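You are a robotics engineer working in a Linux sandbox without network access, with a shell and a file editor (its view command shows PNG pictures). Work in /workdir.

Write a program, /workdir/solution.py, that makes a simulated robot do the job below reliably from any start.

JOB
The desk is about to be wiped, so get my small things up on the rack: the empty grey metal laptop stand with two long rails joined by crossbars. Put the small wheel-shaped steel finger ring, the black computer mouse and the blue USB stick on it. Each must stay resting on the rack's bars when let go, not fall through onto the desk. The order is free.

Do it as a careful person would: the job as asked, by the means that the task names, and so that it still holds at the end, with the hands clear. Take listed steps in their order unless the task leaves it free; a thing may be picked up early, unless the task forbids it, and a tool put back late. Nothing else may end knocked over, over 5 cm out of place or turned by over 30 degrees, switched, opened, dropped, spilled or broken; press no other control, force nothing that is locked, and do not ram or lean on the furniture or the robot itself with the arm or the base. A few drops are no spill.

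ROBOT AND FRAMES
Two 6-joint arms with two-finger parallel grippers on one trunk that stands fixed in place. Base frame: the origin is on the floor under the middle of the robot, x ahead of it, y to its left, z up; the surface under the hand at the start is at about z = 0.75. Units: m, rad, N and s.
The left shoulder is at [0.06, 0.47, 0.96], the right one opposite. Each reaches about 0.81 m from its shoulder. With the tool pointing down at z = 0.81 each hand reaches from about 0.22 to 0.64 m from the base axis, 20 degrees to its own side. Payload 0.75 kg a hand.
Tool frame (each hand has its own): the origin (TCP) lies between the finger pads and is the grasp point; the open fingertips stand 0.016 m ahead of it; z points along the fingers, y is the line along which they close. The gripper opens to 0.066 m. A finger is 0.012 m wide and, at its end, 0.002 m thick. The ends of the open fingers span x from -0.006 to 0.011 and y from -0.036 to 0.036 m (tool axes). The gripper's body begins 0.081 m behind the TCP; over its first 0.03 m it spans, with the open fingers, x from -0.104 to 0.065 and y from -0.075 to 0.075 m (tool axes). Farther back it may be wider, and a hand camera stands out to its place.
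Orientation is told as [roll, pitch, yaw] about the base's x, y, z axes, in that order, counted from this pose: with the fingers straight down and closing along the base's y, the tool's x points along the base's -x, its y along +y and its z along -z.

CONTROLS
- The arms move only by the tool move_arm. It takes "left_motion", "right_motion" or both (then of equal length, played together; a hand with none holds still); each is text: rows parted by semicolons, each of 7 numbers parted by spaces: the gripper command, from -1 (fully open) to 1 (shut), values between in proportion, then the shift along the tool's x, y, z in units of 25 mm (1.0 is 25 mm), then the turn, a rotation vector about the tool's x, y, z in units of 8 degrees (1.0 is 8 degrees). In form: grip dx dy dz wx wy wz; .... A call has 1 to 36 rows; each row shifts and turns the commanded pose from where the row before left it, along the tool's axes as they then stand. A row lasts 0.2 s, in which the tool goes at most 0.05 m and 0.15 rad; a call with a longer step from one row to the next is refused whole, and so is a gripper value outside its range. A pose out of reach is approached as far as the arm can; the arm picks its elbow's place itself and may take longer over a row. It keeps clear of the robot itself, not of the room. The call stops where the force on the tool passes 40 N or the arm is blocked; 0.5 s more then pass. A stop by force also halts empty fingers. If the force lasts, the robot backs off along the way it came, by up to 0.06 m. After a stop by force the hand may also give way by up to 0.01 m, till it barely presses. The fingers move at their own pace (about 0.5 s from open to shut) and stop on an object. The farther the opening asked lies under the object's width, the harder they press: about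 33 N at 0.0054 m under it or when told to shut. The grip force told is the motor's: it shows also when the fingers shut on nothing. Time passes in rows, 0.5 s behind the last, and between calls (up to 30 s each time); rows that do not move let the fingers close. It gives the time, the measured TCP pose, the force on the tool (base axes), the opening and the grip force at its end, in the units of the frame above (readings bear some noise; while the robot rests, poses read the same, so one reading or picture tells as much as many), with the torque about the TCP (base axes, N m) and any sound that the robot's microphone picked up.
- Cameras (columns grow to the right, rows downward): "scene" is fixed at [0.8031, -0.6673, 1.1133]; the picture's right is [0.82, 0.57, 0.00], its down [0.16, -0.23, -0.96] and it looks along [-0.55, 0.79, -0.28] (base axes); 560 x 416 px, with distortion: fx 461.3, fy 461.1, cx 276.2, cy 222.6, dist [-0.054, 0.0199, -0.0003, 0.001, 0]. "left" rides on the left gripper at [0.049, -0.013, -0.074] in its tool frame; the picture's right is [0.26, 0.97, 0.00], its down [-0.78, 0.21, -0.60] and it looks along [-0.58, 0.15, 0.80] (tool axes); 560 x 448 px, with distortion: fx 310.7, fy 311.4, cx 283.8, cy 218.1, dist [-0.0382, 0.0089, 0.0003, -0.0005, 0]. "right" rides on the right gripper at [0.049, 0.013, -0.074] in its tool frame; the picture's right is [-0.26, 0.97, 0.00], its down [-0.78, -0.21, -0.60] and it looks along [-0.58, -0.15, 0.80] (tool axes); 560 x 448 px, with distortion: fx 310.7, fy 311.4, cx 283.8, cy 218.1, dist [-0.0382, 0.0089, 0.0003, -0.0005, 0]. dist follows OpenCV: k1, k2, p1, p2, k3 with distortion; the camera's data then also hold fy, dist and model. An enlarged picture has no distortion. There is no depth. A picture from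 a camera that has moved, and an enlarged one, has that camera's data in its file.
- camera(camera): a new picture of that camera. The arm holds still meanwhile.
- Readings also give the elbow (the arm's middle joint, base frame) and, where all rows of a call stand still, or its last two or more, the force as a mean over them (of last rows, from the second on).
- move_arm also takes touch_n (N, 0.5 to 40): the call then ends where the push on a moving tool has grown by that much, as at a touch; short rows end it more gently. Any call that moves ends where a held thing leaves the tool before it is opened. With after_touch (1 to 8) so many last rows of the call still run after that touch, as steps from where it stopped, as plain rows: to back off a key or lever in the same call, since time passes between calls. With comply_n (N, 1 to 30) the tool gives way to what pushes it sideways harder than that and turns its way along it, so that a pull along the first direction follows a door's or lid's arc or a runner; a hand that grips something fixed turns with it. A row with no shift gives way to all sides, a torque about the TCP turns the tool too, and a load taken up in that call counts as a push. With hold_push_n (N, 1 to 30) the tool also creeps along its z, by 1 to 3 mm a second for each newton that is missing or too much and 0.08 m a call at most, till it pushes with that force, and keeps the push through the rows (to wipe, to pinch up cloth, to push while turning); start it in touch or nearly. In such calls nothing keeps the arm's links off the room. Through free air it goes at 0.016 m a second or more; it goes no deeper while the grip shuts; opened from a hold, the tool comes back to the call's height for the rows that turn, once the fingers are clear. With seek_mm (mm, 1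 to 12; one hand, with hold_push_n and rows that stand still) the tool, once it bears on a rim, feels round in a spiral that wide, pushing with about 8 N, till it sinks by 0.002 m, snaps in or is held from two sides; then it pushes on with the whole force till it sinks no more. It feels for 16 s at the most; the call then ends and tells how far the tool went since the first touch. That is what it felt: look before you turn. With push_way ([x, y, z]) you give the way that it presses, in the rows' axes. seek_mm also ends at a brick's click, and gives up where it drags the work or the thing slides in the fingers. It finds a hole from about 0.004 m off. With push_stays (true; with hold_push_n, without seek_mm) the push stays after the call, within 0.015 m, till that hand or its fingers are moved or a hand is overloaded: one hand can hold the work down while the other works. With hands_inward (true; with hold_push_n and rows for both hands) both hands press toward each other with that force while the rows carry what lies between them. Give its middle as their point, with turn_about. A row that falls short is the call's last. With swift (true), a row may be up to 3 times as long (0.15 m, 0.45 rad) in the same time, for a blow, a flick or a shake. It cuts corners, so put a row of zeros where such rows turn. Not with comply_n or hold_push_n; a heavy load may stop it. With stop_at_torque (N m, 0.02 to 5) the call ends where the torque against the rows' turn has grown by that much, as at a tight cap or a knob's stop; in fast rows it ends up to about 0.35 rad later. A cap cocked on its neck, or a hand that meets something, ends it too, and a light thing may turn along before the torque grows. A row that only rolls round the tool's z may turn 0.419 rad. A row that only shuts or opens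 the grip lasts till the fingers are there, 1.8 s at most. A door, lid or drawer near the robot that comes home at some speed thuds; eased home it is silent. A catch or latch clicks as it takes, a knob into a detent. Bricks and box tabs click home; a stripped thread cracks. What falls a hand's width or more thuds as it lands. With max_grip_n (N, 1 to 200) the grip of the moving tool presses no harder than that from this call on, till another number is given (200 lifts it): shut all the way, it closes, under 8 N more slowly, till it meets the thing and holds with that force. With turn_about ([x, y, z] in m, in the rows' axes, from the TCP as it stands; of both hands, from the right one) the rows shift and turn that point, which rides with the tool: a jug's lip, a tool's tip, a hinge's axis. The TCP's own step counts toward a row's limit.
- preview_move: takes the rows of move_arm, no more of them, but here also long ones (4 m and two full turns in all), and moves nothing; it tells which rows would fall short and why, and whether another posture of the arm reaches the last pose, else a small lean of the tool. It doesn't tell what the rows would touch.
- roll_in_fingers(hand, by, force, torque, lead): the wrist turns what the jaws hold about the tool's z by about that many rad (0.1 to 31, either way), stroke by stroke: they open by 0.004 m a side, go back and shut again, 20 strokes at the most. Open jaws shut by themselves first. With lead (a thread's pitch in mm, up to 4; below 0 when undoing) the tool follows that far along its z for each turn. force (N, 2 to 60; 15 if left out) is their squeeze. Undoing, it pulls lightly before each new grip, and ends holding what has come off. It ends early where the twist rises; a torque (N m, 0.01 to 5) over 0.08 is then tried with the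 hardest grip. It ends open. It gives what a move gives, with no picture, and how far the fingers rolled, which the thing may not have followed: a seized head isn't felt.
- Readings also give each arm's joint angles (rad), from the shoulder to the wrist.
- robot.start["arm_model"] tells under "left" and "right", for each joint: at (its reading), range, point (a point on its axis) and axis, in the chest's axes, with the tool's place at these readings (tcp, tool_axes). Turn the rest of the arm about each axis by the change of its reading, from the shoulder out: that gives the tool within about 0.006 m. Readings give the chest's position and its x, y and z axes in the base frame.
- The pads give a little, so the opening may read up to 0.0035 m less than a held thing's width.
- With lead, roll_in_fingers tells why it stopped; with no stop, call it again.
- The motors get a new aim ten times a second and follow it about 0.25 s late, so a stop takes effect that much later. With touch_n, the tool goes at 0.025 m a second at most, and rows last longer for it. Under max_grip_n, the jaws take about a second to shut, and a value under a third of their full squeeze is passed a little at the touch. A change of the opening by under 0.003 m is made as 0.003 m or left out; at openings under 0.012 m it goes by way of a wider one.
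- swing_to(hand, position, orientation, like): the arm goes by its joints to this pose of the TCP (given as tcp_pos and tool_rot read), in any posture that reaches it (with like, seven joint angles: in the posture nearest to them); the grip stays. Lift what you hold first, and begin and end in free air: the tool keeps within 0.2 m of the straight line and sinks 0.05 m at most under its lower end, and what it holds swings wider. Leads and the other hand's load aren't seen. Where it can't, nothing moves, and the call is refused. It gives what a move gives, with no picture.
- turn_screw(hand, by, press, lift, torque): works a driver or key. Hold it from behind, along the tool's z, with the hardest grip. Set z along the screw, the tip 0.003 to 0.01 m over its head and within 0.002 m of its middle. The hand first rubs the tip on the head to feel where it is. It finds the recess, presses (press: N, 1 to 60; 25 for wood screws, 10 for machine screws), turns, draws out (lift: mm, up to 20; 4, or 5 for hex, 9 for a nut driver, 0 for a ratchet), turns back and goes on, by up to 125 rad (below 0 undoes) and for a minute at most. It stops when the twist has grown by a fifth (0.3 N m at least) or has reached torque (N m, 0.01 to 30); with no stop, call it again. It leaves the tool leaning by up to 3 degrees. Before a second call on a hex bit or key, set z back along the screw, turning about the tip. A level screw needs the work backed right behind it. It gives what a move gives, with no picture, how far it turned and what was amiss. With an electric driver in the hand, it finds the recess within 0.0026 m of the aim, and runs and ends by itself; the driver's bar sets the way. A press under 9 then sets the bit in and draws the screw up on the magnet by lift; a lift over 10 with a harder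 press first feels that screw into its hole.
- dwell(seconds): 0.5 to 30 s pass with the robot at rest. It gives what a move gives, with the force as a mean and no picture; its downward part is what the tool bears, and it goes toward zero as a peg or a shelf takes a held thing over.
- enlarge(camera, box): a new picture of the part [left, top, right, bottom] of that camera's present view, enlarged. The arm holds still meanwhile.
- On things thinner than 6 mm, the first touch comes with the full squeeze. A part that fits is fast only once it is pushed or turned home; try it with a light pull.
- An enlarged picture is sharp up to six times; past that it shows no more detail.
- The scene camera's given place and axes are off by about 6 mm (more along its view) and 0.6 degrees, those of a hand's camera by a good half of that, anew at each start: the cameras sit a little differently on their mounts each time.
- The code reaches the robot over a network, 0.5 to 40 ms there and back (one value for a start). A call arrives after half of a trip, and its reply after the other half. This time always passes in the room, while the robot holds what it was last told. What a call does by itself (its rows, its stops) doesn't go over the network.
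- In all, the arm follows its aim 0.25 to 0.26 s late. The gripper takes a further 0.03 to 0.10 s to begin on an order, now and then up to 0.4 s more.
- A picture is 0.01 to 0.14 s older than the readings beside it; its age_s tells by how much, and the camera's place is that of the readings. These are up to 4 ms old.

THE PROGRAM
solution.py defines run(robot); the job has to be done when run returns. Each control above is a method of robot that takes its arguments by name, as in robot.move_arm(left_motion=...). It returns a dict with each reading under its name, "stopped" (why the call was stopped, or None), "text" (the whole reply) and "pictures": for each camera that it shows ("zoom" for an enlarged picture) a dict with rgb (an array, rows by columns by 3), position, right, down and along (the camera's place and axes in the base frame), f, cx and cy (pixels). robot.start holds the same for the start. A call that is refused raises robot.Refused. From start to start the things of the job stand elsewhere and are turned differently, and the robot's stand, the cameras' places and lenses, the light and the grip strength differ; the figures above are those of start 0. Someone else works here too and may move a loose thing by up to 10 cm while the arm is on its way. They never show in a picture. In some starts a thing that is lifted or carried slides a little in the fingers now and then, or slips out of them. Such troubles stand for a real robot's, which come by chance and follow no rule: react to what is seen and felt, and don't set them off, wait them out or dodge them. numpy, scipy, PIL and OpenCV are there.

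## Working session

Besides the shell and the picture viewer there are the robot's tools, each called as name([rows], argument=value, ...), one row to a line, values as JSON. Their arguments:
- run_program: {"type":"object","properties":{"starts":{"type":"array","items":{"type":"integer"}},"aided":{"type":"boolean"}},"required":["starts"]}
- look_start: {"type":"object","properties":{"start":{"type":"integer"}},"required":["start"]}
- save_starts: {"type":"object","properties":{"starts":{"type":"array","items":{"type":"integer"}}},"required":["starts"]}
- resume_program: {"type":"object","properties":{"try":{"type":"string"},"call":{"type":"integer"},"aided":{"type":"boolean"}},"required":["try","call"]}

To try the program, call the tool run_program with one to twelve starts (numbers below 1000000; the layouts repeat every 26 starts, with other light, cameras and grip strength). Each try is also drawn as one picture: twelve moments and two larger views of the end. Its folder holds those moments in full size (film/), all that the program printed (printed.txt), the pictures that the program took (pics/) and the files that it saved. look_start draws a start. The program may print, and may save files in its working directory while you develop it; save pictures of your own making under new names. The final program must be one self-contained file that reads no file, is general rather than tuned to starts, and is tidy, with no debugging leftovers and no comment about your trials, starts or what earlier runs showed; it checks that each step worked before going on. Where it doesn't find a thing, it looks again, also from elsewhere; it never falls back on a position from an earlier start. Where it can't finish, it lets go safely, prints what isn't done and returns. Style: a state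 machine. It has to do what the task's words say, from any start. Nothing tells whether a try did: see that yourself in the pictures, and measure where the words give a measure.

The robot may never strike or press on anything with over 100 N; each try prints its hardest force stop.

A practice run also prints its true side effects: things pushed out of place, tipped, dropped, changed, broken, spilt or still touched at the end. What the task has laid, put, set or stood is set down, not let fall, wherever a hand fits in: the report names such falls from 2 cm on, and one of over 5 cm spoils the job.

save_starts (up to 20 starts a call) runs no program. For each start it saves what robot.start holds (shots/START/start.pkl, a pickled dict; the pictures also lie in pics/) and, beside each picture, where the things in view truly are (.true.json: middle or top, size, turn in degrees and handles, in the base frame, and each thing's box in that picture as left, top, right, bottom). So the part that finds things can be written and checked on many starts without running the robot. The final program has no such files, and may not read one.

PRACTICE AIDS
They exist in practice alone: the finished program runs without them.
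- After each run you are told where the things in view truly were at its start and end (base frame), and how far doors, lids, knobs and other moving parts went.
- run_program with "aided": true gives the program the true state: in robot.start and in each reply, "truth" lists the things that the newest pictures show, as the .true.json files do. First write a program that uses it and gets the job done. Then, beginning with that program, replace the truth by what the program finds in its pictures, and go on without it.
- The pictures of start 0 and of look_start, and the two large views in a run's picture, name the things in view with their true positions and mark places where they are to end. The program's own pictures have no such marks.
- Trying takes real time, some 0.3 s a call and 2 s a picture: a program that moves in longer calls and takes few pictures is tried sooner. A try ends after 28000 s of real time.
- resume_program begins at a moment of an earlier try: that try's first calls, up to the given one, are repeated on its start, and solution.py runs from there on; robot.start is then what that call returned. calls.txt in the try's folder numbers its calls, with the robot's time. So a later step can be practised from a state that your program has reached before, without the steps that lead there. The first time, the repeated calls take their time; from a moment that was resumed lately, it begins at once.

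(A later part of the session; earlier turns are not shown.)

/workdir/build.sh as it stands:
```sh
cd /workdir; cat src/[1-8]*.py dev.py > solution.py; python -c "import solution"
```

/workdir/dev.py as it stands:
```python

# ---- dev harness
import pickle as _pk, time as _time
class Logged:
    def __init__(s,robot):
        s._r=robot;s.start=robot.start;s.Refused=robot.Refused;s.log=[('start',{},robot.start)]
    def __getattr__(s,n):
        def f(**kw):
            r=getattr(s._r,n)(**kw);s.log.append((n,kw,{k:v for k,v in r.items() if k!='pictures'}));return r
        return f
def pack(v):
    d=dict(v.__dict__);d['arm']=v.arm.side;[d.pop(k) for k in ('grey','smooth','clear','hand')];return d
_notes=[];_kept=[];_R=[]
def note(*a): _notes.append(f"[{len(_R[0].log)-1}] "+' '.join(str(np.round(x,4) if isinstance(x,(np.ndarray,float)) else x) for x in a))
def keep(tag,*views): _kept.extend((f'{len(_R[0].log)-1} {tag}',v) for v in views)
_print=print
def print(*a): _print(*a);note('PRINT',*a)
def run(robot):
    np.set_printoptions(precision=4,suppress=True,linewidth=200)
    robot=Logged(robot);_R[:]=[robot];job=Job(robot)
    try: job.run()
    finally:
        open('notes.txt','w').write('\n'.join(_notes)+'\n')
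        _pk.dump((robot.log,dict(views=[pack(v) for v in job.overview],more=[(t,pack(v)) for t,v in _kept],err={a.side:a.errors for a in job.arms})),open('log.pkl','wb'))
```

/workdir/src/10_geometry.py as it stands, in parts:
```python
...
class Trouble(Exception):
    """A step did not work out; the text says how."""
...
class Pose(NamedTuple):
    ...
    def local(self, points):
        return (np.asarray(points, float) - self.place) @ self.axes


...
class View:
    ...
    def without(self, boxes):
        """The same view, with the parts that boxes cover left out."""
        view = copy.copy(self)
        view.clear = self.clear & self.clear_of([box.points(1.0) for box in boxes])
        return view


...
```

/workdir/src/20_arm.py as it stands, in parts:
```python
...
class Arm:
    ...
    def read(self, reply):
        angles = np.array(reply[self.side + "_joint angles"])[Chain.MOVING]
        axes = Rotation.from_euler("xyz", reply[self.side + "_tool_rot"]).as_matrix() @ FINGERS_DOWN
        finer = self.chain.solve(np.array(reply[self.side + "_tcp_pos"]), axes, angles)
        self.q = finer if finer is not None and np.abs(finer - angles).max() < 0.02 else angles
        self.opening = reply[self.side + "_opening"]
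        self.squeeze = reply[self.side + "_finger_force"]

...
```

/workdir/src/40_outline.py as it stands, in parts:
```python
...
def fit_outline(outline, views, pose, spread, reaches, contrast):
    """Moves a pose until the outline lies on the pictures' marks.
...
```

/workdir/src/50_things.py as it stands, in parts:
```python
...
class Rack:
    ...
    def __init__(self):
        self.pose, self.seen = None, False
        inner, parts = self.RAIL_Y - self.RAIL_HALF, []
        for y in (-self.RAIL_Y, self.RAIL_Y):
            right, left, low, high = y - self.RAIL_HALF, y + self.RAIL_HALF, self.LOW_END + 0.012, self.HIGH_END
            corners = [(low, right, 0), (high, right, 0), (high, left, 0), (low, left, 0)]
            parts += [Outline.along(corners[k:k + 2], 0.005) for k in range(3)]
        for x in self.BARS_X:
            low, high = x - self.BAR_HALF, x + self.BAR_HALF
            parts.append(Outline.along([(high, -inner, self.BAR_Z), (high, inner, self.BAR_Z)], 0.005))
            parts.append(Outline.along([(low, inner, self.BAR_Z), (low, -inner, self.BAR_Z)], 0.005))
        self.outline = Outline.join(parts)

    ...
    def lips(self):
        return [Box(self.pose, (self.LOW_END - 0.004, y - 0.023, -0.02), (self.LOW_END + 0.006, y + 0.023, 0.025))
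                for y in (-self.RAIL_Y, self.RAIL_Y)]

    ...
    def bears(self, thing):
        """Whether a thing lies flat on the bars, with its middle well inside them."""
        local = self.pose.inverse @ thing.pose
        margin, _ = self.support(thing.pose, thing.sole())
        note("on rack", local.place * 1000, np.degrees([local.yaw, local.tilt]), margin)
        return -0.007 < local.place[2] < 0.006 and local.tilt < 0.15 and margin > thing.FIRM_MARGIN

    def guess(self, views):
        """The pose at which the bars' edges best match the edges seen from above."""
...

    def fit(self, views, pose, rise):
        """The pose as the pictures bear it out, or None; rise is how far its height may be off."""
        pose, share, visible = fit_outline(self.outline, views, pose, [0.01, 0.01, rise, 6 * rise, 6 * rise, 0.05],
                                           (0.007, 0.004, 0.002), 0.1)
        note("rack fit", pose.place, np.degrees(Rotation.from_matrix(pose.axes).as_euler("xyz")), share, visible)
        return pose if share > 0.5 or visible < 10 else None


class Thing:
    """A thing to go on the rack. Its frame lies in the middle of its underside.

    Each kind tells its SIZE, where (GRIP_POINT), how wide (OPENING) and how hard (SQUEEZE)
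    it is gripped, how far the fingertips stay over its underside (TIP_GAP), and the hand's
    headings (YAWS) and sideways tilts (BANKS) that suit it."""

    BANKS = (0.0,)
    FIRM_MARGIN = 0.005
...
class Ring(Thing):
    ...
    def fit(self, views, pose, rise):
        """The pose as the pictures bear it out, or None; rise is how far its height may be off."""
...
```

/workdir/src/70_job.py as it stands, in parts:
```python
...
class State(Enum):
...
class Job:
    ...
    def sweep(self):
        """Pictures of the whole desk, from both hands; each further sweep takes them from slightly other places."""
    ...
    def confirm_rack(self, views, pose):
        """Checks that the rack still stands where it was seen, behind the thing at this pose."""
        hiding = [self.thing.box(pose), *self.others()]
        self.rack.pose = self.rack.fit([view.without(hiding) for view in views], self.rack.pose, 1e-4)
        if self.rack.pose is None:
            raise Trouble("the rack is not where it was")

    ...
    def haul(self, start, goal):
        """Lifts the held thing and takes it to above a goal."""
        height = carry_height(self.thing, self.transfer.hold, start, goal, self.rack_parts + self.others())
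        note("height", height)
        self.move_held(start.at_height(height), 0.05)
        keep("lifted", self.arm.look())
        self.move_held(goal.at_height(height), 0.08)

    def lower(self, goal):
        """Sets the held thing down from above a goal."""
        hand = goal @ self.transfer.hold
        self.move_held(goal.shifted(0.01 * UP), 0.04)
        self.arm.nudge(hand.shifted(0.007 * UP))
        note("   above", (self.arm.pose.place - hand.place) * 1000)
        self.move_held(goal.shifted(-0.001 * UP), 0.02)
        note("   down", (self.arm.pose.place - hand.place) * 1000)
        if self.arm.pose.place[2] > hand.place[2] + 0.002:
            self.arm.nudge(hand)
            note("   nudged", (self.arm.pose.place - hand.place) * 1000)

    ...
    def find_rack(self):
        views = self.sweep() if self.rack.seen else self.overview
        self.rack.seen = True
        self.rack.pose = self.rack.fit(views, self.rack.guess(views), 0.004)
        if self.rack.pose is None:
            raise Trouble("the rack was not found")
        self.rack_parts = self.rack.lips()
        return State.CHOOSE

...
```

View /workdir/v/a.png

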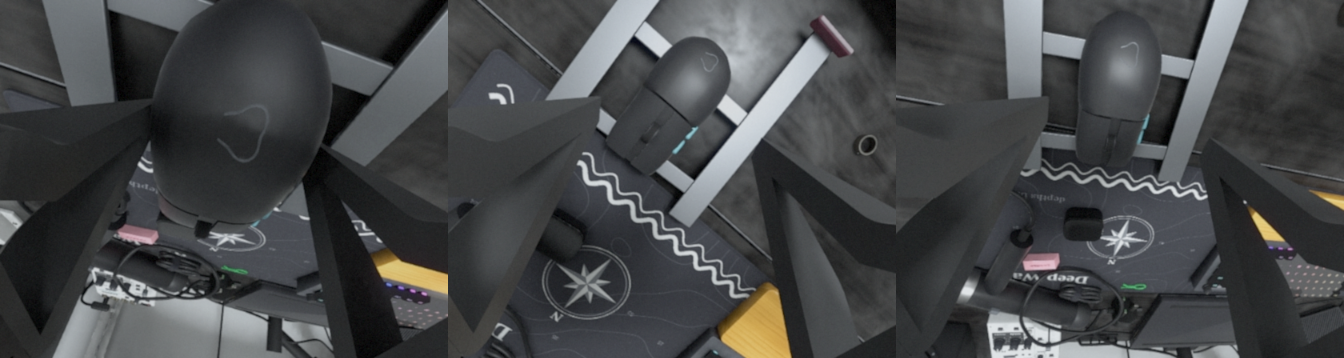

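```bash
cd /workdir && python - <<'E'
p='src/50_things.py';s=open(p).read()
a=s.index('''    def fit(self, views, pose, rise):
        """The pose as the pictures bear it out, or None; rise is how far its height may be off."""
        pose, share, visible = fit_outline(self.outline, views, pose, [0.01, 0.01, rise, 6''');b=s.index("class Thing:")
s=s[:a]+'''    def fit(self, views, pose):
        """The pose as the pictures bear it out, or None."""
        pose, share, visible = fit_outline(self.outline, views, pose, [0.01, 0.01, 0.004, 0.024, 0.024, 0.05],
                                           (0.007, 0.004, 0.002), 0.1)
        note("rack fit", pose.place, np.degrees(Rotation.from_matrix(pose.axes).as_euler("xyz")), share, visible)
        return pose if share > 0.5 and visible > 200 else None

    def has_moved(self, views):
        """Whether the edges that the pictures ought to show are missing."""
        pose, share, visible = fit_outline(self.outline, views, self.pose, [0.002] * 3 + [0.003] * 3, (0.004, 0.002), 0.1)
        note("rack check", (pose.place - self.pose.place) * 1000, share, visible)
        return visible >= 10 and share < 0.45


'''+s[b:]
s=s.replace("-0.007 < local.place[2] < 0.006","-0.007 < local.place[2] < 0.009")
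open(p,'w').write(s)
p='src/70_job.py';s=open(p).read()
s=s.replace('''        self.rack.pose = self.rack.fit([view.without(hiding) for view in views], self.rack.pose, 1e-4)
        if self.rack.pose is None:
''','''        if self.rack.has_moved([view.without(hiding) for view in views]):
            self.rack.lost = True
''')
s=s.replace('''        views = self.sweep() if self.rack.seen else self.overview
        self.rack.seen = True
        self.rack.pose = self.rack.fit(views, self.rack.guess(views), 0.004)
        if self.rack.pose is None:
            raise Trouble("the rack was not found")
        self.rack_parts = self.rack.lips()
''','''        views = self.sweep() if self.rack.pose or self.setbacks else self.overview
        pose = self.rack.fit(views, self.rack.guess(views))
        if pose is None:
            raise Trouble("the rack was not found")
        self.rack.pose, self.rack.lost = pose, False
''')
s=s.replace("        if self.rack.pose is None:\n            return State.FIND_RACK","        if self.rack.lost:\n            return State.FIND_RACK")
s=s.replace("self.rack_parts +","self.rack.lips() +")
s=s.replace("hand.place[2] + 0.002:","hand.place[2] + 0.0035:")
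open(p,'w').write(s)
p='src/50_things.py';s=open(p).read()
s=s.replace("self.pose, self.seen = None, False","self.pose, self.lost = None, True")
open(p,'w').write(s)
E
cat > summ.py <<'E'
import sys,glob,re
for d in sorted(glob.glob(f'/workdir/runs/{sys.argv[1]}_start*'),key=lambda d:int(d.split('start')[1])):
    L=open(d+'/notes.txt').read().splitlines()
    g=lambda k:[l for l in L if k in l]
    f=lambda l,i:float(re.sub(r'[\[\]]',' ',l).split()[i])
    print(d.split('/')[-1],'calls',L[-1].split()[0],'cal',L[1].split(' ',1)[1],'rack',*[f'{f(l,-2):.2f}' for l in g('rack fit')],'| chk',*[f'{f(l,-2):.2f}/{f(l,-1):.0f}' for l in g('rack check')],
      '| mouse',min([f(l,-2) for l in g('mouse fit')] or [0]),'ring',min([f(l,-2) for l in g('ring fit')] or [0]),'| plan',*[l.split(' goal')[0].split()[-1] for l in g('plan')],'| open',*[f"{f(l,2)*1000:.1f}" for l in g('] closed')],'>',*[f"{f(l,2)*1000:.1f}" for l in g('] carried')],'| margin',*[f'{f(l,-1)*1000:.0f}' for l in g('on rack') if f(l,-1)>-1])
    for l in g('PRINT'):
        if 'is on the rack' not in l: print('    ',l)
E
sh build.sh
```

```text
(no output)
```

run_program(starts=[11,12,13,15,16,17,18,20], aided=true)

```text
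start 11: the program ran to its end; ended at 303 s after 256 calls; force stops 0; side effects: none; picture: runs/015_start11/film.png
truly, at the start (base frame, m): steel finger ring middle [0.309, 0.161, 0.754], turned 169.0 degrees; laptop stand middle [0.341, -0.045, 0.766], turned -92.0 degrees; computer mouse middle [0.631, 0.099, 0.772], turned -73.0 degrees; usb stick middle [0.372, -0.314, 0.754], turned -11.0 degrees; grey felt coaster middle [0.48, -0.27, 0.752], turned -90.0 degrees; forward-arrow key middle [0.56, 0.203, 0.778], slid to -0.0 (shut 0.0, open 0.004); down-arrow key middle [0.56, 0.225, 0.778], slid to -0.0 (shut 0.0, open 0.004); page-down key middle [0.579, 0.203, 0.78], slid to -0.0 (shut 0.0, open 0.004); back-arrow key middle [0.56, 0.244, 0.778], slid to -0.0 (shut 0.0, open 0.004); earbud case lid middle [0.548, -0.024, 0.774], turned to -0.0 degrees (shut 0.0, open 105.0); up-arrow key middle [0.579, 0.225, 0.78], slid to -0.0 (shut 0.0, open 0.004); second control key middle [0.56, 0.263, 0.778], slid to -0.0 (shut 0.0, open 0.004); page-up key middle [0.598, 0.203, 0.781], slid to -0.0 (shut 0.0, open 0.004); earbud case middle [0.548, -0.024, 0.761], turned -85.0 degrees; second shift key middle [0.579, 0.251, 0.78], slid to -0.0 (shut 0.0, open 0.004); function key middle [0.56, 0.282, 0.778], slid to -0.0 (shut 0.0, open 0.004)
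truly, at the end (base frame, m): steel finger ring middle [0.283, 0.026, 0.768], turned 176.0 degrees; laptop stand middle [0.341, -0.044, 0.766], turned -92.0 degrees; computer mouse middle [0.375, -0.047, 0.787], turned -95.0 degrees; usb stick middle [0.29, -0.114, 0.769], turned -2.0 degrees; wooden wrist rest middle [0.494, 0.35, 0.762], turned -90.0 degrees; grey felt coaster middle [0.48, -0.27, 0.752], turned -90.0 degrees; space bar middle [0.56, 0.37, 0.778], slid to -0.0 (shut 0.0, open 0.004); alt key middle [0.56, 0.442, 0.778], slid to -0.0 (shut 0.0, open 0.004); second alt key middle [0.56, 0.301, 0.778], slid to -0.0 (shut 0.0, open 0.004); menu key middle [0.56, 0.466, 0.778], slid to -0.0 (shut 0.0, open 0.004); function key middle [0.56, 0.282, 0.778], slid to -0.0 (shut 0.0, open 0.004); n key middle [0.579, 0.354, 0.78], slid to -0.0 (shut 0.0, open 0.004); c key middle [0.579, 0.411, 0.78], slid to -0.0 (shut 0.0, open 0.004); m key middle [0.579, 0.335, 0.78], slid to -0.0 (shut 0.0, open 0.004); second control key middle [0.56, 0.263, 0.778], slid to -0.0 (shut 0.0, open 0.004); x key middle [0.579, 0.43, 0.78], slid to -0.0 (shut 0.0, open 0.004)
truly, parts that move: forward-arrow key slides from 0 (shut) to 4 (open) mm: -0 at the start, -0 to -0 on the way, -0 at the end; down-arrow key slides from 0 (shut) to 4 (open) mm: -0 at the start, -0 to -0 on the way, -0 at the end; page-down key slides from 0 (shut) to 4 (open) mm: -0 at the start, -0 to -0 on the way, -0 at the end; back-arrow key slides from 0 (shut) to 4 (open) mm: -0 at the start, -0 to -0 on the way, -0 at the end; earbud case lid turns from 0 (shut) to 105 (open) degrees: -0 at the start, -0 to -0 on the way, -0 at the end; up-arrow key slides from 0 (shut) to 4 (open) mm: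 -0 at the start, -0 to -0 on the way, -0 at the end; second control key slides from 0 (shut) to 4 (open) mm: -0 at the start, -0 to -0 on the way, -0 at the end; page-up key slides from 0 (shut) to 4 (open) mm: -0 at the start, -0 to -0 on the way, -0 at the end
APPROACH: the ring is not where it was
The mouse is on the rack.
The USB stick is on the rack.
The ring is on the rack.

start 12: the program ran to its end; ended at 355 s after 290 calls; force stops 0; side effects: none; picture: runs/015_start12/film.png
truly, at the start (base frame, m): steel finger ring middle [0.305, 0.208, 0.754], turned 123.0 degrees; laptop stand middle [0.381, 0.03, 0.766], turned -90.0 degrees; computer mouse middle [0.631, 0.199, 0.772], turned -73.0 degrees; usb stick middle [0.303, -0.242, 0.754], turned 96.0 degrees; forward-arrow key middle [0.56, 0.303, 0.778], slid to -0.0 (shut 0.0, open 0.004); down-arrow key middle [0.56, 0.325, 0.778], slid to -0.0 (shut 0.0, open 0.004); page-down key middle [0.579, 0.303, 0.78], slid to -0.0 (shut 0.0, open 0.004); earbud case lid middle [0.548, 0.076, 0.774], turned to -0.0 degrees (shut 0.0, open 105.0); back-arrow key middle [0.56, 0.344, 0.778], slid to -0.0 (shut 0.0, open 0.004); up-arrow key middle [0.579, 0.325, 0.78], slid to -0.0 (shut 0.0, open 0.004); page-up key middle [0.598, 0.303, 0.781], slid to -0.0 (shut 0.0, open 0.004); earbud case middle [0.548, 0.076, 0.761], turned -85.0 degrees; second shift key middle [0.579, 0.352, 0.78], slid to -0.0 (shut 0.0, open 0.004); delete key middle [0.617, 0.303, 0.783], slid to -0.0 (shut 0.0, open 0.004); enter key middle [0.598, 0.337, 0.781], slid to -0.0 (shut 0.0, open 0.004); backslash key middle [0.617, 0.33, 0.783], slid to -0.0 (shut 0.0, open 0.004)
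truly, at the end (base frame, m): steel finger ring middle [0.32, 0.101, 0.768], turned 122.0 degrees; laptop stand middle [0.381, 0.03, 0.766], turned -90.0 degrees; computer mouse middle [0.417, 0.026, 0.787], turned -90.0 degrees; usb stick middle [0.333, -0.044, 0.77], turned -180.0 degrees; wooden wrist rest middle [0.493, 0.45, 0.762], turned -90.0 degrees; forward-arrow key middle [0.56, 0.303, 0.778], slid to -0.0 (shut 0.0, open 0.004); space bar middle [0.56, 0.471, 0.778], slid to -0.0 (shut 0.0, open 0.004); second shift key middle [0.579, 0.352, 0.78], slid to -0.0 (shut 0.0, open 0.004); grey felt coaster middle [0.48, -0.17, 0.752], turned -90.0 degrees; page-down key middle [0.579, 0.303, 0.78], slid to -0.0 (shut 0.0, open 0.004); enter key middle [0.598, 0.337, 0.781], slid to -0.0 (shut 0.0, open 0.004); page-up key middle [0.598, 0.303, 0.781], slid to -0.0 (shut 0.0, open 0.004); desk mat middle [0.59, 0.405, 0.751], turned -90.0 degrees; backslash key middle [0.617, 0.33, 0.783], slid to -0.0 (shut 0.0, open 0.004); delete key middle [0.617, 0.303, 0.783], slid to -0.0 (shut 0.0, open 0.004); keyboard middle [0.607, 0.448, 0.766], turned -90.0 degrees
truly, parts that move: forward-arrow key slides from 0 (shut) to 4 (open) mm: -0 at the start, -0 to -0 on the way, -0 at the end; down-arrow key slides from 0 (shut) to 4 (open) mm: -0 at the start, -0 to -0 on the way, -0 at the end; page-down key slides from 0 (shut) to 4 (open) mm: -0 at the start, -0 to -0 on the way, -0 at the end; earbud case lid turns from 0 (shut) to 105 (open) degrees: -0 at the start, -0 to -0 on the way, -0 at the end; back-arrow key slides from 0 (shut) to 4 (open) mm: -0 at the start, -0 to -0 on the way, -0 at the end; up-arrow key slides from 0 (shut) to 4 (open) mm: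 -0 at the start, -0 to -0 on the way, -0 at the end; page-up key slides from 0 (shut) to 4 (open) mm: -0 at the start, -0 to -0 on the way, -0 at the end; second shift key slides from 0 (shut) to 4 (open) mm: -0 at the start, -0 to -0 on the way, -0 at the end
APPROACH: the USB stick is not where it was
The mouse is on the rack.
The USB stick is on the rack.
The ring is on the rack.

start 13: the program ran to its end; ended at 354 s after 293 calls; force stops 0; side effects: none; picture: runs/015_start13/film.png
truly, at the start (base frame, m): steel finger ring middle [0.321, 0.153, 0.754], turned 5.0 degrees; laptop stand middle [0.346, -0.08, 0.766], turned -96.0 degrees; computer mouse middle [0.631, 0.099, 0.772], turned -73.0 degrees; usb stick middle [0.302, -0.307, 0.754], turned 74.0 degrees; grey felt coaster middle [0.48, -0.27, 0.752], turned -90.0 degrees; earbud case lid middle [0.548, -0.024, 0.774], turned to -0.0 degrees (shut 0.0, open 105.0); earbud case middle [0.548, -0.024, 0.761], turned -85.0 degrees; forward-arrow key middle [0.56, 0.203, 0.778], slid to -0.0 (shut 0.0, open 0.004); down-arrow key middle [0.56, 0.225, 0.778], slid to -0.0 (shut 0.0, open 0.004); page-down key middle [0.579, 0.203, 0.78], slid to -0.0 (shut 0.0, open 0.004); back-arrow key middle [0.56, 0.244, 0.778], slid to -0.0 (shut 0.0, open 0.004); up-arrow key middle [0.579, 0.225, 0.78], slid to -0.0 (shut 0.0, open 0.004); page-up key middle [0.598, 0.203, 0.781], slid to -0.0 (shut 0.0, open 0.004); second control key middle [0.56, 0.263, 0.778], slid to -0.0 (shut 0.0, open 0.004); second shift key middle [0.579, 0.251, 0.78], slid to -0.0 (shut 0.0, open 0.004); delete key middle [0.617, 0.203, 0.783], slid to -0.0 (shut 0.0, open 0.004)
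truly, at the end (base frame, m): steel finger ring middle [0.294, -0.004, 0.771], turned -3.0 degrees; laptop stand middle [0.346, -0.08, 0.766], turned -96.0 degrees; computer mouse middle [0.382, -0.086, 0.786], turned -97.0 degrees; usb stick middle [0.294, -0.143, 0.769], turned -5.0 degrees; wooden wrist rest middle [0.494, 0.35, 0.762], turned -90.0 degrees; phone charging plug middle [0.414, 0.541, 0.753], turned -98.0 degrees; grey felt coaster middle [0.48, -0.27, 0.752], turned -90.0 degrees; space bar middle [0.56, 0.37, 0.778], slid to -0.0 (shut 0.0, open 0.004); alt key middle [0.56, 0.442, 0.778], slid to -0.0 (shut 0.0, open 0.004); menu key middle [0.56, 0.466, 0.778], slid to -0.0 (shut 0.0, open 0.004); v key middle [0.579, 0.392, 0.78], slid to -0.0 (shut 0.0, open 0.004); c key middle [0.579, 0.411, 0.78], slid to -0.0 (shut 0.0, open 0.004); second mouse button middle [0.412, -0.105, 0.79], slid to -0.0 (shut 0.0, open 0.001); control key middle [0.56, 0.49, 0.778], slid to -0.0 (shut 0.0, open 0.004); x key middle [0.579, 0.43, 0.78], slid to -0.0 (shut 0.0, open 0.004); z key middle [0.579, 0.449, 0.78], slid to -0.0 (shut 0.0, open 0.004)
truly, parts that move: earbud case lid turns from 0 (shut) to 105 (open) degrees: -0 at the start, -0 to -0 on the way, -0 at the end; forward-arrow key slides from 0 (shut) to 4 (open) mm: -0 at the start, -0 to -0 on the way, -0 at the end; down-arrow key slides from 0 (shut) to 4 (open) mm: -0 at the start, -0 to -0 on the way, -0 at the end; page-down key slides from 0 (shut) to 4 (open) mm: -0 at the start, -0 to -0 on the way, -0 at the end; back-arrow key slides from 0 (shut) to 4 (open) mm: -0 at the start, -0 to -0 on the way, -0 at the end; up-arrow key slides from 0 (shut) to 4 (open) mm: -0 at the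 start, -0 to -0 on the way, -0 at the end; page-up key slides from 0 (shut) to 4 (open) mm: -0 at the start, -0 to -0 on the way, -0 at the end; second control key slides from 0 (shut) to 4 (open) mm: -0 at the start, -0 to -0 on the way, -0 at the end
APPROACH: the USB stick is not where it was
The mouse is on the rack.
The USB stick is on the rack.
The ring is on the rack.

start 15: the program ran to its end; ended at 370 s after 313 calls; force stops 0; side effects: none; picture: runs/015_start15/film.png
truly, at the start (base frame, m): steel finger ring middle [0.302, 0.139, 0.754], turned -69.0 degrees; laptop stand middle [0.35, -0.017, 0.766], turned -85.0 degrees; computer mouse middle [0.631, 0.099, 0.772], turned -73.0 degrees; usb stick middle [0.382, -0.246, 0.754], turned -13.0 degrees; forward-arrow key middle [0.56, 0.203, 0.778], slid to -0.0 (shut 0.0, open 0.004); down-arrow key middle [0.56, 0.225, 0.778], slid to -0.0 (shut 0.0, open 0.004); grey felt coaster middle [0.48, -0.27, 0.752], turned -90.0 degrees; page-down key middle [0.579, 0.203, 0.78], slid to -0.0 (shut 0.0, open 0.004); back-arrow key middle [0.56, 0.244, 0.778], slid to -0.0 (shut 0.0, open 0.004); earbud case lid middle [0.548, -0.024, 0.774], turned to -0.0 degrees (shut 0.0, open 105.0); up-arrow key middle [0.579, 0.225, 0.78], slid to -0.0 (shut 0.0, open 0.004); second control key middle [0.56, 0.263, 0.778], slid to -0.0 (shut 0.0, open 0.004); earbud case middle [0.548, -0.024, 0.761], turned -85.0 degrees; page-up key middle [0.598, 0.203, 0.781], slid to -0.0 (shut 0.0, open 0.004); second shift key middle [0.579, 0.251, 0.78], slid to -0.0 (shut 0.0, open 0.004); function key middle [0.56, 0.282, 0.778], slid to -0.0 (shut 0.0, open 0.004)
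truly, at the end (base frame, m): steel finger ring middle [0.29, 0.055, 0.768], turned -68.0 degrees; laptop stand middle [0.353, -0.013, 0.766], turned -87.0 degrees; computer mouse middle [0.389, -0.013, 0.787], turned -88.0 degrees; usb stick middle [0.307, -0.091, 0.77], turned 3.0 degrees; wooden wrist rest middle [0.494, 0.35, 0.762], turned -90.0 degrees; phone charging plug middle [0.414, 0.541, 0.753], turned -98.0 degrees; grey felt coaster middle [0.48, -0.27, 0.752], turned -90.0 degrees; space bar middle [0.56, 0.37, 0.778], slid to -0.0 (shut 0.0, open 0.004); alt key middle [0.56, 0.442, 0.778], slid to -0.0 (shut 0.0, open 0.004); menu key middle [0.56, 0.466, 0.778], slid to -0.0 (shut 0.0, open 0.004); second alt key middle [0.56, 0.301, 0.778], slid to -0.0 (shut 0.0, open 0.004); control key middle [0.56, 0.49, 0.778], slid to -0.0 (shut 0.0, open 0.004); function key middle [0.56, 0.282, 0.778], slid to -0.0 (shut 0.0, open 0.004); z key middle [0.579, 0.449, 0.78], slid to -0.0 (shut 0.0, open 0.004); second control key middle [0.56, 0.263, 0.778], slid to -0.0 (shut 0.0, open 0.004); full-stop key middle [0.579, 0.297, 0.78], slid to -0.0 (shut 0.0, open 0.004)
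truly, parts that move: forward-arrow key slides from 0 (shut) to 4 (open) mm: -0 at the start, -0 to -0 on the way, -0 at the end; down-arrow key slides from 0 (shut) to 4 (open) mm: -0 at the start, -0 to -0 on the way, -0 at the end; page-down key slides from 0 (shut) to 4 (open) mm: -0 at the start, -0 to -0 on the way, -0 at the end; back-arrow key slides from 0 (shut) to 4 (open) mm: -0 at the start, -0 to -0 on the way, -0 at the end; earbud case lid turns from 0 (shut) to 105 (open) degrees: -0 at the start, -0 to -0 on the way, -0 at the end; up-arrow key slides from 0 (shut) to 4 (open) mm: -0 at the start, -0 to -0 on the way, -0 at the end; second control key slides from 0 (shut) to 4 (open) mm: -0 at the start, -0 to -0 on the way, -0 at the end; page-up key slides from 0 (shut) to 4 (open) mm: -0 at the start, -0 to -0 on the way, -0 at the end
VERIFY: the rack is not where it was
The mouse is on the rack.
The USB stick is on the rack.
The ring is on the rack.

start 16: the program ran to its end; ended at 286 s after 237 calls; force stops 0; side effects: none; picture: runs/015_start16/film.png
truly, at the start (base frame, m): steel finger ring middle [0.421, 0.301, 0.754], turned 112.0 degrees; laptop stand middle [0.419, 0.077, 0.766], turned -100.0 degrees; computer mouse middle [0.681, 0.249, 0.772], turned -73.0 degrees; usb stick middle [0.361, -0.219, 0.754], turned -131.0 degrees; forward-arrow key middle [0.61, 0.353, 0.778], slid to -0.0 (shut 0.0, open 0.004); down-arrow key middle [0.61, 0.375, 0.778], slid to -0.0 (shut 0.0, open 0.004); back-arrow key middle [0.61, 0.394, 0.778], slid to -0.0 (shut 0.0, open 0.004); second control key middle [0.61, 0.413, 0.778], slid to -0.0 (shut 0.0, open 0.004); page-down key middle [0.629, 0.353,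 0.78], slid to -0.0 (shut 0.0, open 0.004); grey felt coaster middle [0.53, -0.12, 0.752], turned -90.0 degrees; up-arrow key middle [0.629, 0.375, 0.78], slid to -0.0 (shut 0.0, open 0.004); function key middle [0.61, 0.432, 0.778], slid to -0.0 (shut 0.0, open 0.004); second shift key middle [0.629, 0.401, 0.78], slid to -0.0 (shut 0.0, open 0.004); second alt key middle [0.61, 0.451, 0.778], slid to -0.0 (shut 0.0, open 0.004); slash key middle [0.629, 0.428, 0.78], slid to -0.0 (shut 0.0, open 0.004); page-up key middle [0.648, 0.353, 0.781], slid to -0.0 (shut 0.0, open 0.004)
truly, at the end (base frame, m): steel finger ring middle [0.37, 0.16, 0.768], turned 100.0 degrees; laptop stand middle [0.419, 0.077, 0.766], turned -100.0 degrees; computer mouse middle [0.451, 0.069, 0.787], turned -101.0 degrees; usb stick middle [0.365, 0.016, 0.77], turned 170.0 degrees; wooden wrist rest middle [0.544, 0.5, 0.762], turned -90.0 degrees; down-arrow key middle [0.61, 0.375, 0.778], slid to -0.0 (shut 0.0, open 0.004); back-arrow key middle [0.61, 0.394, 0.778], slid to -0.0 (shut 0.0, open 0.004); forward-arrow key middle [0.61, 0.353, 0.778], slid to -0.0 (shut 0.0, open 0.004); second control key middle [0.61, 0.413, 0.778], slid to -0.0 (shut 0.0, open 0.004); function key middle [0.61, 0.432, 0.778], slid to -0.0 (shut 0.0, open 0.004); second alt key middle [0.61, 0.451, 0.778], slid to -0.0 (shut 0.0, open 0.004); up-arrow key middle [0.629, 0.375, 0.78], slid to -0.0 (shut 0.0, open 0.004); second shift key middle [0.629, 0.401, 0.78], slid to -0.0 (shut 0.0, open 0.004); page-down key middle [0.629, 0.353, 0.78], slid to -0.0 (shut 0.0, open 0.004); slash key middle [0.629, 0.428, 0.78], slid to -0.0 (shut 0.0, open 0.004); full-stop key middle [0.629, 0.447,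 0.78], slid to -0.0 (shut 0.0, open 0.004)
truly, parts that move: forward-arrow key slides from 0 (shut) to 4 (open) mm: -0 at the start, -0 to -0 on the way, -0 at the end; down-arrow key slides from 0 (shut) to 4 (open) mm: -0 at the start, -0 to -0 on the way, -0 at the end; back-arrow key slides from 0 (shut) to 4 (open) mm: -0 at the start, -0 to -0 on the way, -0 at the end; second control key slides from 0 (shut) to 4 (open) mm: -0 at the start, -0 to -0 on the way, -0 at the end; page-down key slides from 0 (shut) to 4 (open) mm: -0 at the start, -0 to -0 on the way, -0 at the end; up-arrow key slides from 0 (shut) to 4 (open) mm: -0 at the start, -0 to -0 on the way, -0 at the end; function key slides from 0 (shut) to 4 (open) mm: -0 at the start, -0 to -0 on the way, -0 at the end; second shift key slides from 0 (shut) to 4 (open) mm: -0 at the start, -0 to -0 on the way, -0 at the end
The mouse is on the rack.
The USB stick is on the rack.
The ring is on the rack.

start 17: the program ran to its end; ended at 281 s after 228 calls; force stops 0; side effects: none; picture: runs/015_start17/film.png
truly, at the start (base frame, m): steel finger ring middle [0.339, 0.263, 0.754], turned -7.0 degrees; laptop stand middle [0.374, 0.023, 0.766], turned -98.0 degrees; computer mouse middle [0.631, 0.199, 0.772], turned -73.0 degrees; usb stick middle [0.31, -0.231, 0.754], turned 22.0 degrees; forward-arrow key middle [0.56, 0.303, 0.778], slid to -0.0 (shut 0.0, open 0.004); down-arrow key middle [0.56, 0.325, 0.778], slid to -0.0 (shut 0.0, open 0.004); page-down key middle [0.579, 0.303, 0.78], slid to -0.0 (shut 0.0, open 0.004); grey felt coaster middle [0.48, -0.17, 0.752], turned -90.0 degrees; back-arrow key middle [0.56, 0.344, 0.778], slid to -0.0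 (shut 0.0, open 0.004); up-arrow key middle [0.579, 0.325, 0.78], slid to -0.0 (shut 0.0, open 0.004); earbud case lid middle [0.548, 0.076, 0.774], turned to -0.0 degrees (shut 0.0, open 105.0); second control key middle [0.56, 0.363, 0.778], slid to -0.0 (shut 0.0, open 0.004); page-up key middle [0.598, 0.303, 0.781], slid to -0.0 (shut 0.0, open 0.004); second shift key middle [0.579, 0.352, 0.78], slid to -0.0 (shut 0.0, open 0.004); function key middle [0.56, 0.382, 0.778], slid to -0.0 (shut 0.0, open 0.004); earbud case middle [0.548, 0.076, 0.761], turned -85.0 degrees
truly, at the end (base frame, m): steel finger ring middle [0.323, 0.104, 0.768], turned -13.0 degrees; laptop stand middle [0.374, 0.023, 0.766], turned -98.0 degrees; computer mouse middle [0.406, 0.016, 0.787], turned -98.0 degrees; usb stick middle [0.317, -0.042, 0.77], turned -8.0 degrees; wooden wrist rest middle [0.493, 0.45, 0.762], turned -90.0 degrees; function key middle [0.56, 0.382, 0.778], slid to -0.0 (shut 0.0, open 0.004); second alt key middle [0.56, 0.402, 0.778], slid to -0.0 (shut 0.0, open 0.004); second control key middle [0.56, 0.363, 0.778], slid to -0.0 (shut 0.0, open 0.004); back-arrow key middle [0.56, 0.344, 0.778], slid to -0.0 (shut 0.0, open 0.004); down-arrow key middle [0.56, 0.325, 0.778], slid to -0.0 (shut 0.0, open 0.004); forward-arrow key middle [0.56, 0.303, 0.778], slid to -0.0 (shut 0.0, open 0.004); space bar middle [0.56, 0.471, 0.778], slid to -0.0 (shut 0.0, open 0.004); slash key middle [0.579, 0.378, 0.78], slid to -0.0 (shut 0.0, open 0.004); full-stop key middle [0.579, 0.397, 0.78], slid to -0.0 (shut 0.0, open 0.004); comma key middle [0.579, 0.416, 0.78], slid to -0.0 (shut 0.0, open 0.004); second shift key middle [0.579, 0.352, 0.78], slid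 to -0.0 (shut 0.0, open 0.004)
truly, parts that move: forward-arrow key slides from 0 (shut) to 4 (open) mm: -0 at the start, -0 to -0 on the way, -0 at the end; down-arrow key slides from 0 (shut) to 4 (open) mm: -0 at the start, -0 to -0 on the way, -0 at the end; page-down key slides from 0 (shut) to 4 (open) mm: -0 at the start, -0 to -0 on the way, -0 at the end; back-arrow key slides from 0 (shut) to 4 (open) mm: -0 at the start, -0 to -0 on the way, -0 at the end; up-arrow key slides from 0 (shut) to 4 (open) mm: -0 at the start, -0 to -0 on the way, -0 at the end; earbud case lid turns from 0 (shut) to 105 (open) degrees: -0 at the start, -0 to -0 on the way, -0 at the end; second control key slides from 0 (shut) to 4 (open) mm: -0 at the start, -0 to -0 on the way, -0 at the end; page-up key slides from 0 (shut) to 4 (open) mm: -0 at the start, -0 to -0 on the way, -0 at the end
The mouse is on the rack.
The USB stick is on the rack.
The ring is on the rack.

start 18: the program ran to its end; ended at 413 s after 335 calls; force stops 0; side effects: none; picture: runs/015_start18/film.png
truly, at the start (base frame, m): steel finger ring middle [0.438, 0.296, 0.754], turned -111.0 degrees; laptop stand middle [0.401, 0.088, 0.766], turned -90.0 degrees; computer mouse middle [0.681, 0.249, 0.772], turned -73.0 degrees; usb stick middle [0.345, -0.253, 0.754], turned -110.0 degrees; grey felt coaster middle [0.53, -0.12, 0.752], turned -90.0 degrees; forward-arrow key middle [0.61, 0.353, 0.778], slid to -0.0 (shut 0.0, open 0.004); down-arrow key middle [0.61, 0.375, 0.778], slid to -0.0 (shut 0.0, open 0.004); back-arrow key middle [0.61, 0.394, 0.778], slid to -0.0 (shut 0.0, open 0.004); second control key middle [0.61, 0.413, 0.778], slid to -0.0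 (shut 0.0, open 0.004); function key middle [0.61, 0.432, 0.778], slid to -0.0 (shut 0.0, open 0.004); page-down key middle [0.629, 0.353, 0.78], slid to -0.0 (shut 0.0, open 0.004); up-arrow key middle [0.629, 0.375, 0.78], slid to -0.0 (shut 0.0, open 0.004); second alt key middle [0.61, 0.451, 0.778], slid to -0.0 (shut 0.0, open 0.004); second shift key middle [0.629, 0.401, 0.78], slid to -0.0 (shut 0.0, open 0.004); wooden wrist rest middle [0.544, 0.5, 0.762], turned -90.0 degrees; slash key middle [0.629, 0.428, 0.78], slid to -0.0 (shut 0.0, open 0.004)
truly, at the end (base frame, m): steel finger ring middle [0.342, 0.162, 0.768], turned -76.0 degrees; laptop stand middle [0.402, 0.09, 0.766], turned -91.0 degrees; computer mouse middle [0.436, 0.089, 0.787], turned -92.0 degrees; usb stick middle [0.355, 0.016, 0.77], turned 180.0 degrees; main mouse button middle [0.469, 0.102, 0.791], slid to -0.0 (shut 0.0, open 0.001); mouse wheel middle [0.466, 0.088, 0.792], turned to -0.0 degrees (shut 0.0, open 360.0); second mouse button middle [0.468, 0.074, 0.791], slid to -0.0 (shut 0.0, open 0.001); grey felt coaster middle [0.53, -0.12, 0.752], turned -90.0 degrees; desk mat middle [0.64, 0.455, 0.751], turned -90.0 degrees
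truly, parts that move: forward-arrow key slides from 0 (shut) to 4 (open) mm: -0 at the start, -0 to -0 on the way, -0 at the end; down-arrow key slides from 0 (shut) to 4 (open) mm: -0 at the start, -0 to -0 on the way, -0 at the end; back-arrow key slides from 0 (shut) to 4 (open) mm: -0 at the start, -0 to -0 on the way, -0 at the end; second control key slides from 0 (shut) to 4 (open) mm: -0 at the start, -0 to -0 on the way, -0 at the end; function key slides from 0 (shut) to 4 (open) mm: -0 at the start, -0 to -0 on the way, -0 at the end; page-down key slides from 0 (shut) to 4 (open) mm: -0 at the start, -0 to -0 on the way, -0 at the end; up-arrow key slides from 0 (shut) to 4 (open) mm: -0 at the start, -0 to -0 on the way, -0 at the end; second alt key slides from 0 (shut) to 4 (open) mm: -0 at the start, -0 to -0 on the way, -0 at the end
CARRY: the rack is not where it was
The mouse is on the rack.
The USB stick is on the rack.
The ring is on the rack.

start 20: the program ran to its end; ended at 293 s after 234 calls; force stops 0; side effects: none; picture: runs/015_start20/film.png
truly, at the start (base frame, m): steel finger ring middle [0.422, 0.27, 0.754], turned -163.0 degrees; laptop stand middle [0.396, 0.093, 0.766], turned -88.0 degrees; computer mouse middle [0.681, 0.199, 0.772], turned -73.0 degrees; usb stick middle [0.37, -0.25, 0.754], turned -152.0 degrees; grey felt coaster middle [0.53, -0.17, 0.752], turned -90.0 degrees; earbud case lid middle [0.598, 0.076, 0.774], turned to -0.0 degrees (shut 0.0, open 105.0); earbud case middle [0.598, 0.076, 0.761], turned -85.0 degrees; forward-arrow key middle [0.61, 0.303, 0.778], slid to -0.0 (shut 0.0, open 0.004); down-arrow key middle [0.61, 0.325, 0.778], slid to -0.0 (shut 0.0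, open 0.004); back-arrow key middle [0.61, 0.344, 0.778], slid to -0.0 (shut 0.0, open 0.004); page-down key middle [0.629, 0.303, 0.78], slid to -0.0 (shut 0.0, open 0.004); second control key middle [0.61, 0.363, 0.778], slid to -0.0 (shut 0.0, open 0.004); up-arrow key middle [0.629, 0.325, 0.78], slid to -0.0 (shut 0.0, open 0.004); function key middle [0.61, 0.382, 0.778], slid to -0.0 (shut 0.0, open 0.004); second shift key middle [0.629, 0.351, 0.78], slid to -0.0 (shut 0.0, open 0.004); wooden wrist rest middle [0.544, 0.45, 0.762], turned -90.0 degrees
truly, at the end (base frame, m): steel finger ring middle [0.334, 0.162, 0.768], turned -159.0 degrees; laptop stand middle [0.396, 0.093, 0.766], turned -88.0 degrees; computer mouse middle [0.429, 0.094, 0.787], turned -90.0 degrees; usb stick middle [0.355, 0.019, 0.77], turned -177.0 degrees; wooden wrist rest middle [0.544, 0.45, 0.762], turned -90.0 degrees; main mouse button middle [0.461, 0.107, 0.791], slid to -0.0 (shut 0.0, open 0.001); function key middle [0.61, 0.382, 0.778], slid to -0.0 (shut 0.0, open 0.004); second control key middle [0.61, 0.363, 0.778], slid to -0.0 (shut 0.0, open 0.004); second alt key middle [0.61, 0.401, 0.778], slid to -0.0 (shut 0.0, open 0.004); back-arrow key middle [0.61, 0.344, 0.778], slid to -0.0 (shut 0.0, open 0.004); down-arrow key middle [0.61, 0.325, 0.778], slid to -0.0 (shut 0.0, open 0.004); mouse wheel middle [0.459, 0.093, 0.792], turned to 0.0 degrees (shut 0.0, open 360.0); forward-arrow key middle [0.61, 0.303, 0.778], slid to -0.0 (shut 0.0, open 0.004); space bar middle [0.61, 0.47, 0.778], slid to -0.0 (shut 0.0, open 0.004); phone charging plug middle [0.464, 0.641, 0.753], turned -98.0 degrees; slash key middle [0.629, 0.378, 0.78], slid to -0.0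 (shut 0.0, open 0.004)
truly, parts that move: earbud case lid turns from 0 (shut) to 105 (open) degrees: -0 at the start, -0 to -0 on the way, -0 at the end; forward-arrow key slides from 0 (shut) to 4 (open) mm: -0 at the start, -0 to -0 on the way, -0 at the end; down-arrow key slides from 0 (shut) to 4 (open) mm: -0 at the start, -0 to -0 on the way, -0 at the end; back-arrow key slides from 0 (shut) to 4 (open) mm: -0 at the start, -0 to -0 on the way, -0 at the end; page-down key slides from 0 (shut) to 4 (open) mm: -0 at the start, -0 to -0 on the way, -0 at the end; second control key slides from 0 (shut) to 4 (open) mm: -0 at the start, -0 to -0 on the way, -0 at the end; up-arrow key slides from 0 (shut) to 4 (open) mm: -0 at the start, -0 to -0 on the way, -0 at the end; function key slides from 0 (shut) to 4 (open) mm: -0 at the start, -0 to -0 on the way, -0 at the end
The mouse is on the rack.
The USB stick is on the rack.
The ring is on the rack.
```

```bash
cd /workdir && python summ.py 015; for s in 15 18; do echo == $s; sed -n '/-- GRASP/,/-- FIND_RACK/p' runs/015_start$s/notes.txt | head -42 | cut -c1-120; done
```

```text
015_start11 calls [255] cal [1450, 1535] rack 0.93 | chk 1.00/39 0.91/293 1.00/18 0.94/267 1.00/28 0.97/241 0.96/280 0.93/260 | mouse 0.9221 ring 0.1979 | plan 4.9 0.1 0.0 0.1 | open 60.0 17.4 20.3 > 59.7 17.4 20.3 | margin 23 8 10 23 8
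     [177] PRINT APPROACH: the ring is not where it was
015_start12 calls [289] cal [1943, 3895] rack 0.92 | chk 1.00/31 0.97/284 1.00/16 0.96/237 0.92/37 0.95/249 0.97/270 0.95/238 | mouse 0.8312 ring 0.7396 | plan 1.6 1.2 50.2 0.0 | open 60.1 17.2 21.1 > 60.1 17.2 21.1 | margin 23 8 10 23 8
     [129] PRINT APPROACH: the USB stick is not where it was
015_start13 calls [292] cal [1179, 2080] rack 0.88 | chk 1.00/36 0.96/273 1.00/35 0.91/228 1.00/32 0.93/183 0.94/246 0.85/220 | mouse 0.8862 ring 0.7552 | plan 6.1 0.7 0.8 0.0 | open 60.6 17.4 20.5 > 60.1 17.2 20.5 | margin 23 8 10 23 7
     [138] PRINT APPROACH: the USB stick is not where it was
015_start15 calls [312] cal [1900, 1663] rack 0.92 0.71 | chk 0.97/34 0.98/286 1.00/19 0.41/234 0.95/236 0.84/44 0.93/241 0.98/258 0.94/231 | mouse 0.8961 ring 0.5781 | plan 5.6 0.0 0.0 | open 60.2 17.3 20.5 > 59.9 17.3 20.5 | margin 23 8 8 8 10 23 8
     [162] PRINT VERIFY: the rack is not where it was
015_start16 calls [236] cal [1843, 4356] rack 0.85 | chk 0.96/24 0.97/307 1.00/29 0.94/268 1.00/21 0.91/228 0.96/299 0.95/265 | mouse 0.8961 ring 0.8906 | plan 2.3 1.1 0.0 | open 60.1 17.0 20.5 > 60.1 17.0 20.5 | margin 23 8 10 23 8
015_start17 calls [227] cal [1710, 1459] rack 0.93 | chk 1.00/29 0.98/300 1.00/13 0.95/240 0.95/44 0.95/245 0.98/291 0.98/230 | mouse 0.8052 ring 0.8438 | plan 1.3 0.1 0.0 | open 60.0 17.2 20.8 > 60.0 17.2 20.8 | margin 24 8 10 24 8
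015_start18 calls [334] cal [2255, 3741] rack 0.90 0.72 | chk 1.00/42 0.99/299 1.00/22 0.72/310 0.44/43 0.93/44 0.95/243 0.99/292 0.93/294 | mouse 0.9221 ring 0.8125 | plan 2.6 1.2 0.0 0.1 | open 60.0 17.4 20.4 20.7 > 60.0 17.1 20.4 20.7 | margin 23 8 10 23 8
     [196] PRINT CARRY: the rack is not where it was
015_start20 calls [233] cal [2325, 4522] rack 0.93 | chk 1.00/49 0.97/288 1.00/21 0.96/282 0.95/42 0.98/245 0.99/271 0.94/277 | mouse 0.8194 ring 0.8125 | plan 3.6 0.8 0.0 | open 60.5 17.1 21.3 > 60.5 17.1 21.3 | margin 23 8 10 23 8
== 15
[84] -- GRASP
[85]    settle [ 0.9245 -1.1976  3.3635]
[86]    settled [-0.9681  0.6708 -2.7023]
[87]    settle [-0.1803 -0.5479  0.5646]
[87]    settled [-0.1803 -0.5479  0.5646]
[89] closed 0.0602 18.2 [-0.2774 -0.2484 -1.1405]
[91] -- CARRY
[91] height 0.793
[97] carried 0.0599 16.8
[97] rack check [-0.411   0.803   0.5001] 0.9706 34
[97] -- SET_DOWN
[99]    above [-1.2181 -1.165   5.8648]
[100]    down [ 3.0038 -0.3468  1.5537]
[104] -- VERIFY
[104] guess [ 0.3871 -0.018   0.7682] 4.6995
[115] mouse fit [ 0.3889 -0.0186  0.7676] [2.8723 4.3177] 0.9175 194
[115] on rack [42.0397 -1.5511 -1.4518] [-1.5717  0.8781] 0.0231
[115] rack check [0.4052 0.3571 0.0698] 0.979 286
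[115] -- CHOOSE
[115] -- FIND
[115] guess [ 0.3768 -0.2489  0.75  ] -14.0529
[124] stick fit [ 0.3702 -0.2476  0.7545] 0.0817
[124] on rack [  11.7658 -230.7094  -17.9735] [-18.367    3.4758] -1.0
[124] plan USB stick right 0.0 goal [-0.045  -0.0724  0.    ] 0 pick rpy [  0.   0. -14.]
[124] -- APPROACH
[129] stick fit [ 0.37   -0.2481  0.7545] 0.0
[130]    settle [-0.4016 -0.1388 -0.5053]
[130]    settled [-0.4016 -0.1388 -0.5053]
[133] stick fit [ 0.3699 -0.2482  0.7545] 0.0
[133] -- GRASP
[134]    settle [ 0.1024 -0.8855  1.2964]
[135]    settled [0.6394 0.1055 0.7546]
[136]    settle [-0.3742  0.0671  0.4593]
[136]    settled [-0.3742  0.0671  0.4593]
[138] closed 0.0173 13.3 [-2.1727 -0.2383 -1.7811]
[140] -- CARRY
[140] height 0.793
[146] carried 0.0173 13.4
[146] rack check [ 0.0345 -0.0824 -0.4513] 1.0 19
[146] -- SET_DOWN
[148]    above [-0.0063  0.8516  7.8771]
[149]    down [-1.78   -1.3803  0.919 ]
== 18
[84] -- GRASP
[85]    settle [0.4951 0.4825 0.2785]
[85]    settled [0.4951 0.4825 0.2785]
[86]    settle [-0.6575  0.0177 -0.5421]
[86]    settled [-0.6575  0.0177 -0.5421]
[88] closed 0.06 22.2 [-0.5522 -0.1755 -0.3472]
[90] -- CARRY
[90] height 0.793
[96] carried 0.06 22.2
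[96] rack check [-0.8923  0.766  -0.4144] 1.0 42
[96] -- SET_DOWN
[98]    above [ 1.2523 -2.0893  9.5104]
[99]    down [0.3041 0.6711 0.079 ]
[103] -- VERIFY
[103] guess [0.4454 0.0891 0.7675] 0.0245
[113] mouse fit [0.4463 0.0887 0.7677] [-1.4755  4.1733] 0.9742 194
[113] on rack [38.496   0.2075 -2.0967] [-1.8605  0.779 ] 0.0231
[113] rack check [-0.133   0.0379 -0.274 ] 0.9866 299
[113] -- CHOOSE
[113] -- FIND
[113] guess [ 0.352  -0.2535  0.75  ] -109.0713
[123] stick fit [ 0.355  -0.2457  0.7541] 0.08
[123] on rack [ -58.6136 -340.5357  -15.6139] [-110.4106    3.5118] -1.0
[123] plan USB stick right 1.2 goal [-0.045  -0.0724  0.    ] 180 pick rpy [ -0. -15.  70.]
[123] -- APPROACH
[128] stick fit [ 0.3545 -0.2446  0.7541] 0.0
[129]    settle [0.0748 1.3909 1.3379]
[130]    settle [1.2013 1.7088 0.5651]
[131]    settled [0.5318 0.0519 0.1221]
[134] stick fit [ 0.3549 -0.2443  0.7541] 0.0
[134] -- GRASP
[135]    settle [-1.8297 -1.5996 -1.284 ]
[136]    settled [-0.4338 -0.0933 -1.0446]
[137]    settle [1.2558 1.4751 1.6612]
[138]    settle [ 0.5195 -0.0748  0.0292]
[138]    settled [ 0.5195 -0.0748  0.0292]
[140] closed 0.0174 13.5 [ 0.4239  0.6345 -0.2682]
[142] -- CARRY
[142] height 0.793
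[148] carried 0.0171 12.8
[148] rack check [0.3759 1.1869 0.4114] 1.0 22
[148] -- SET_DOWN
```

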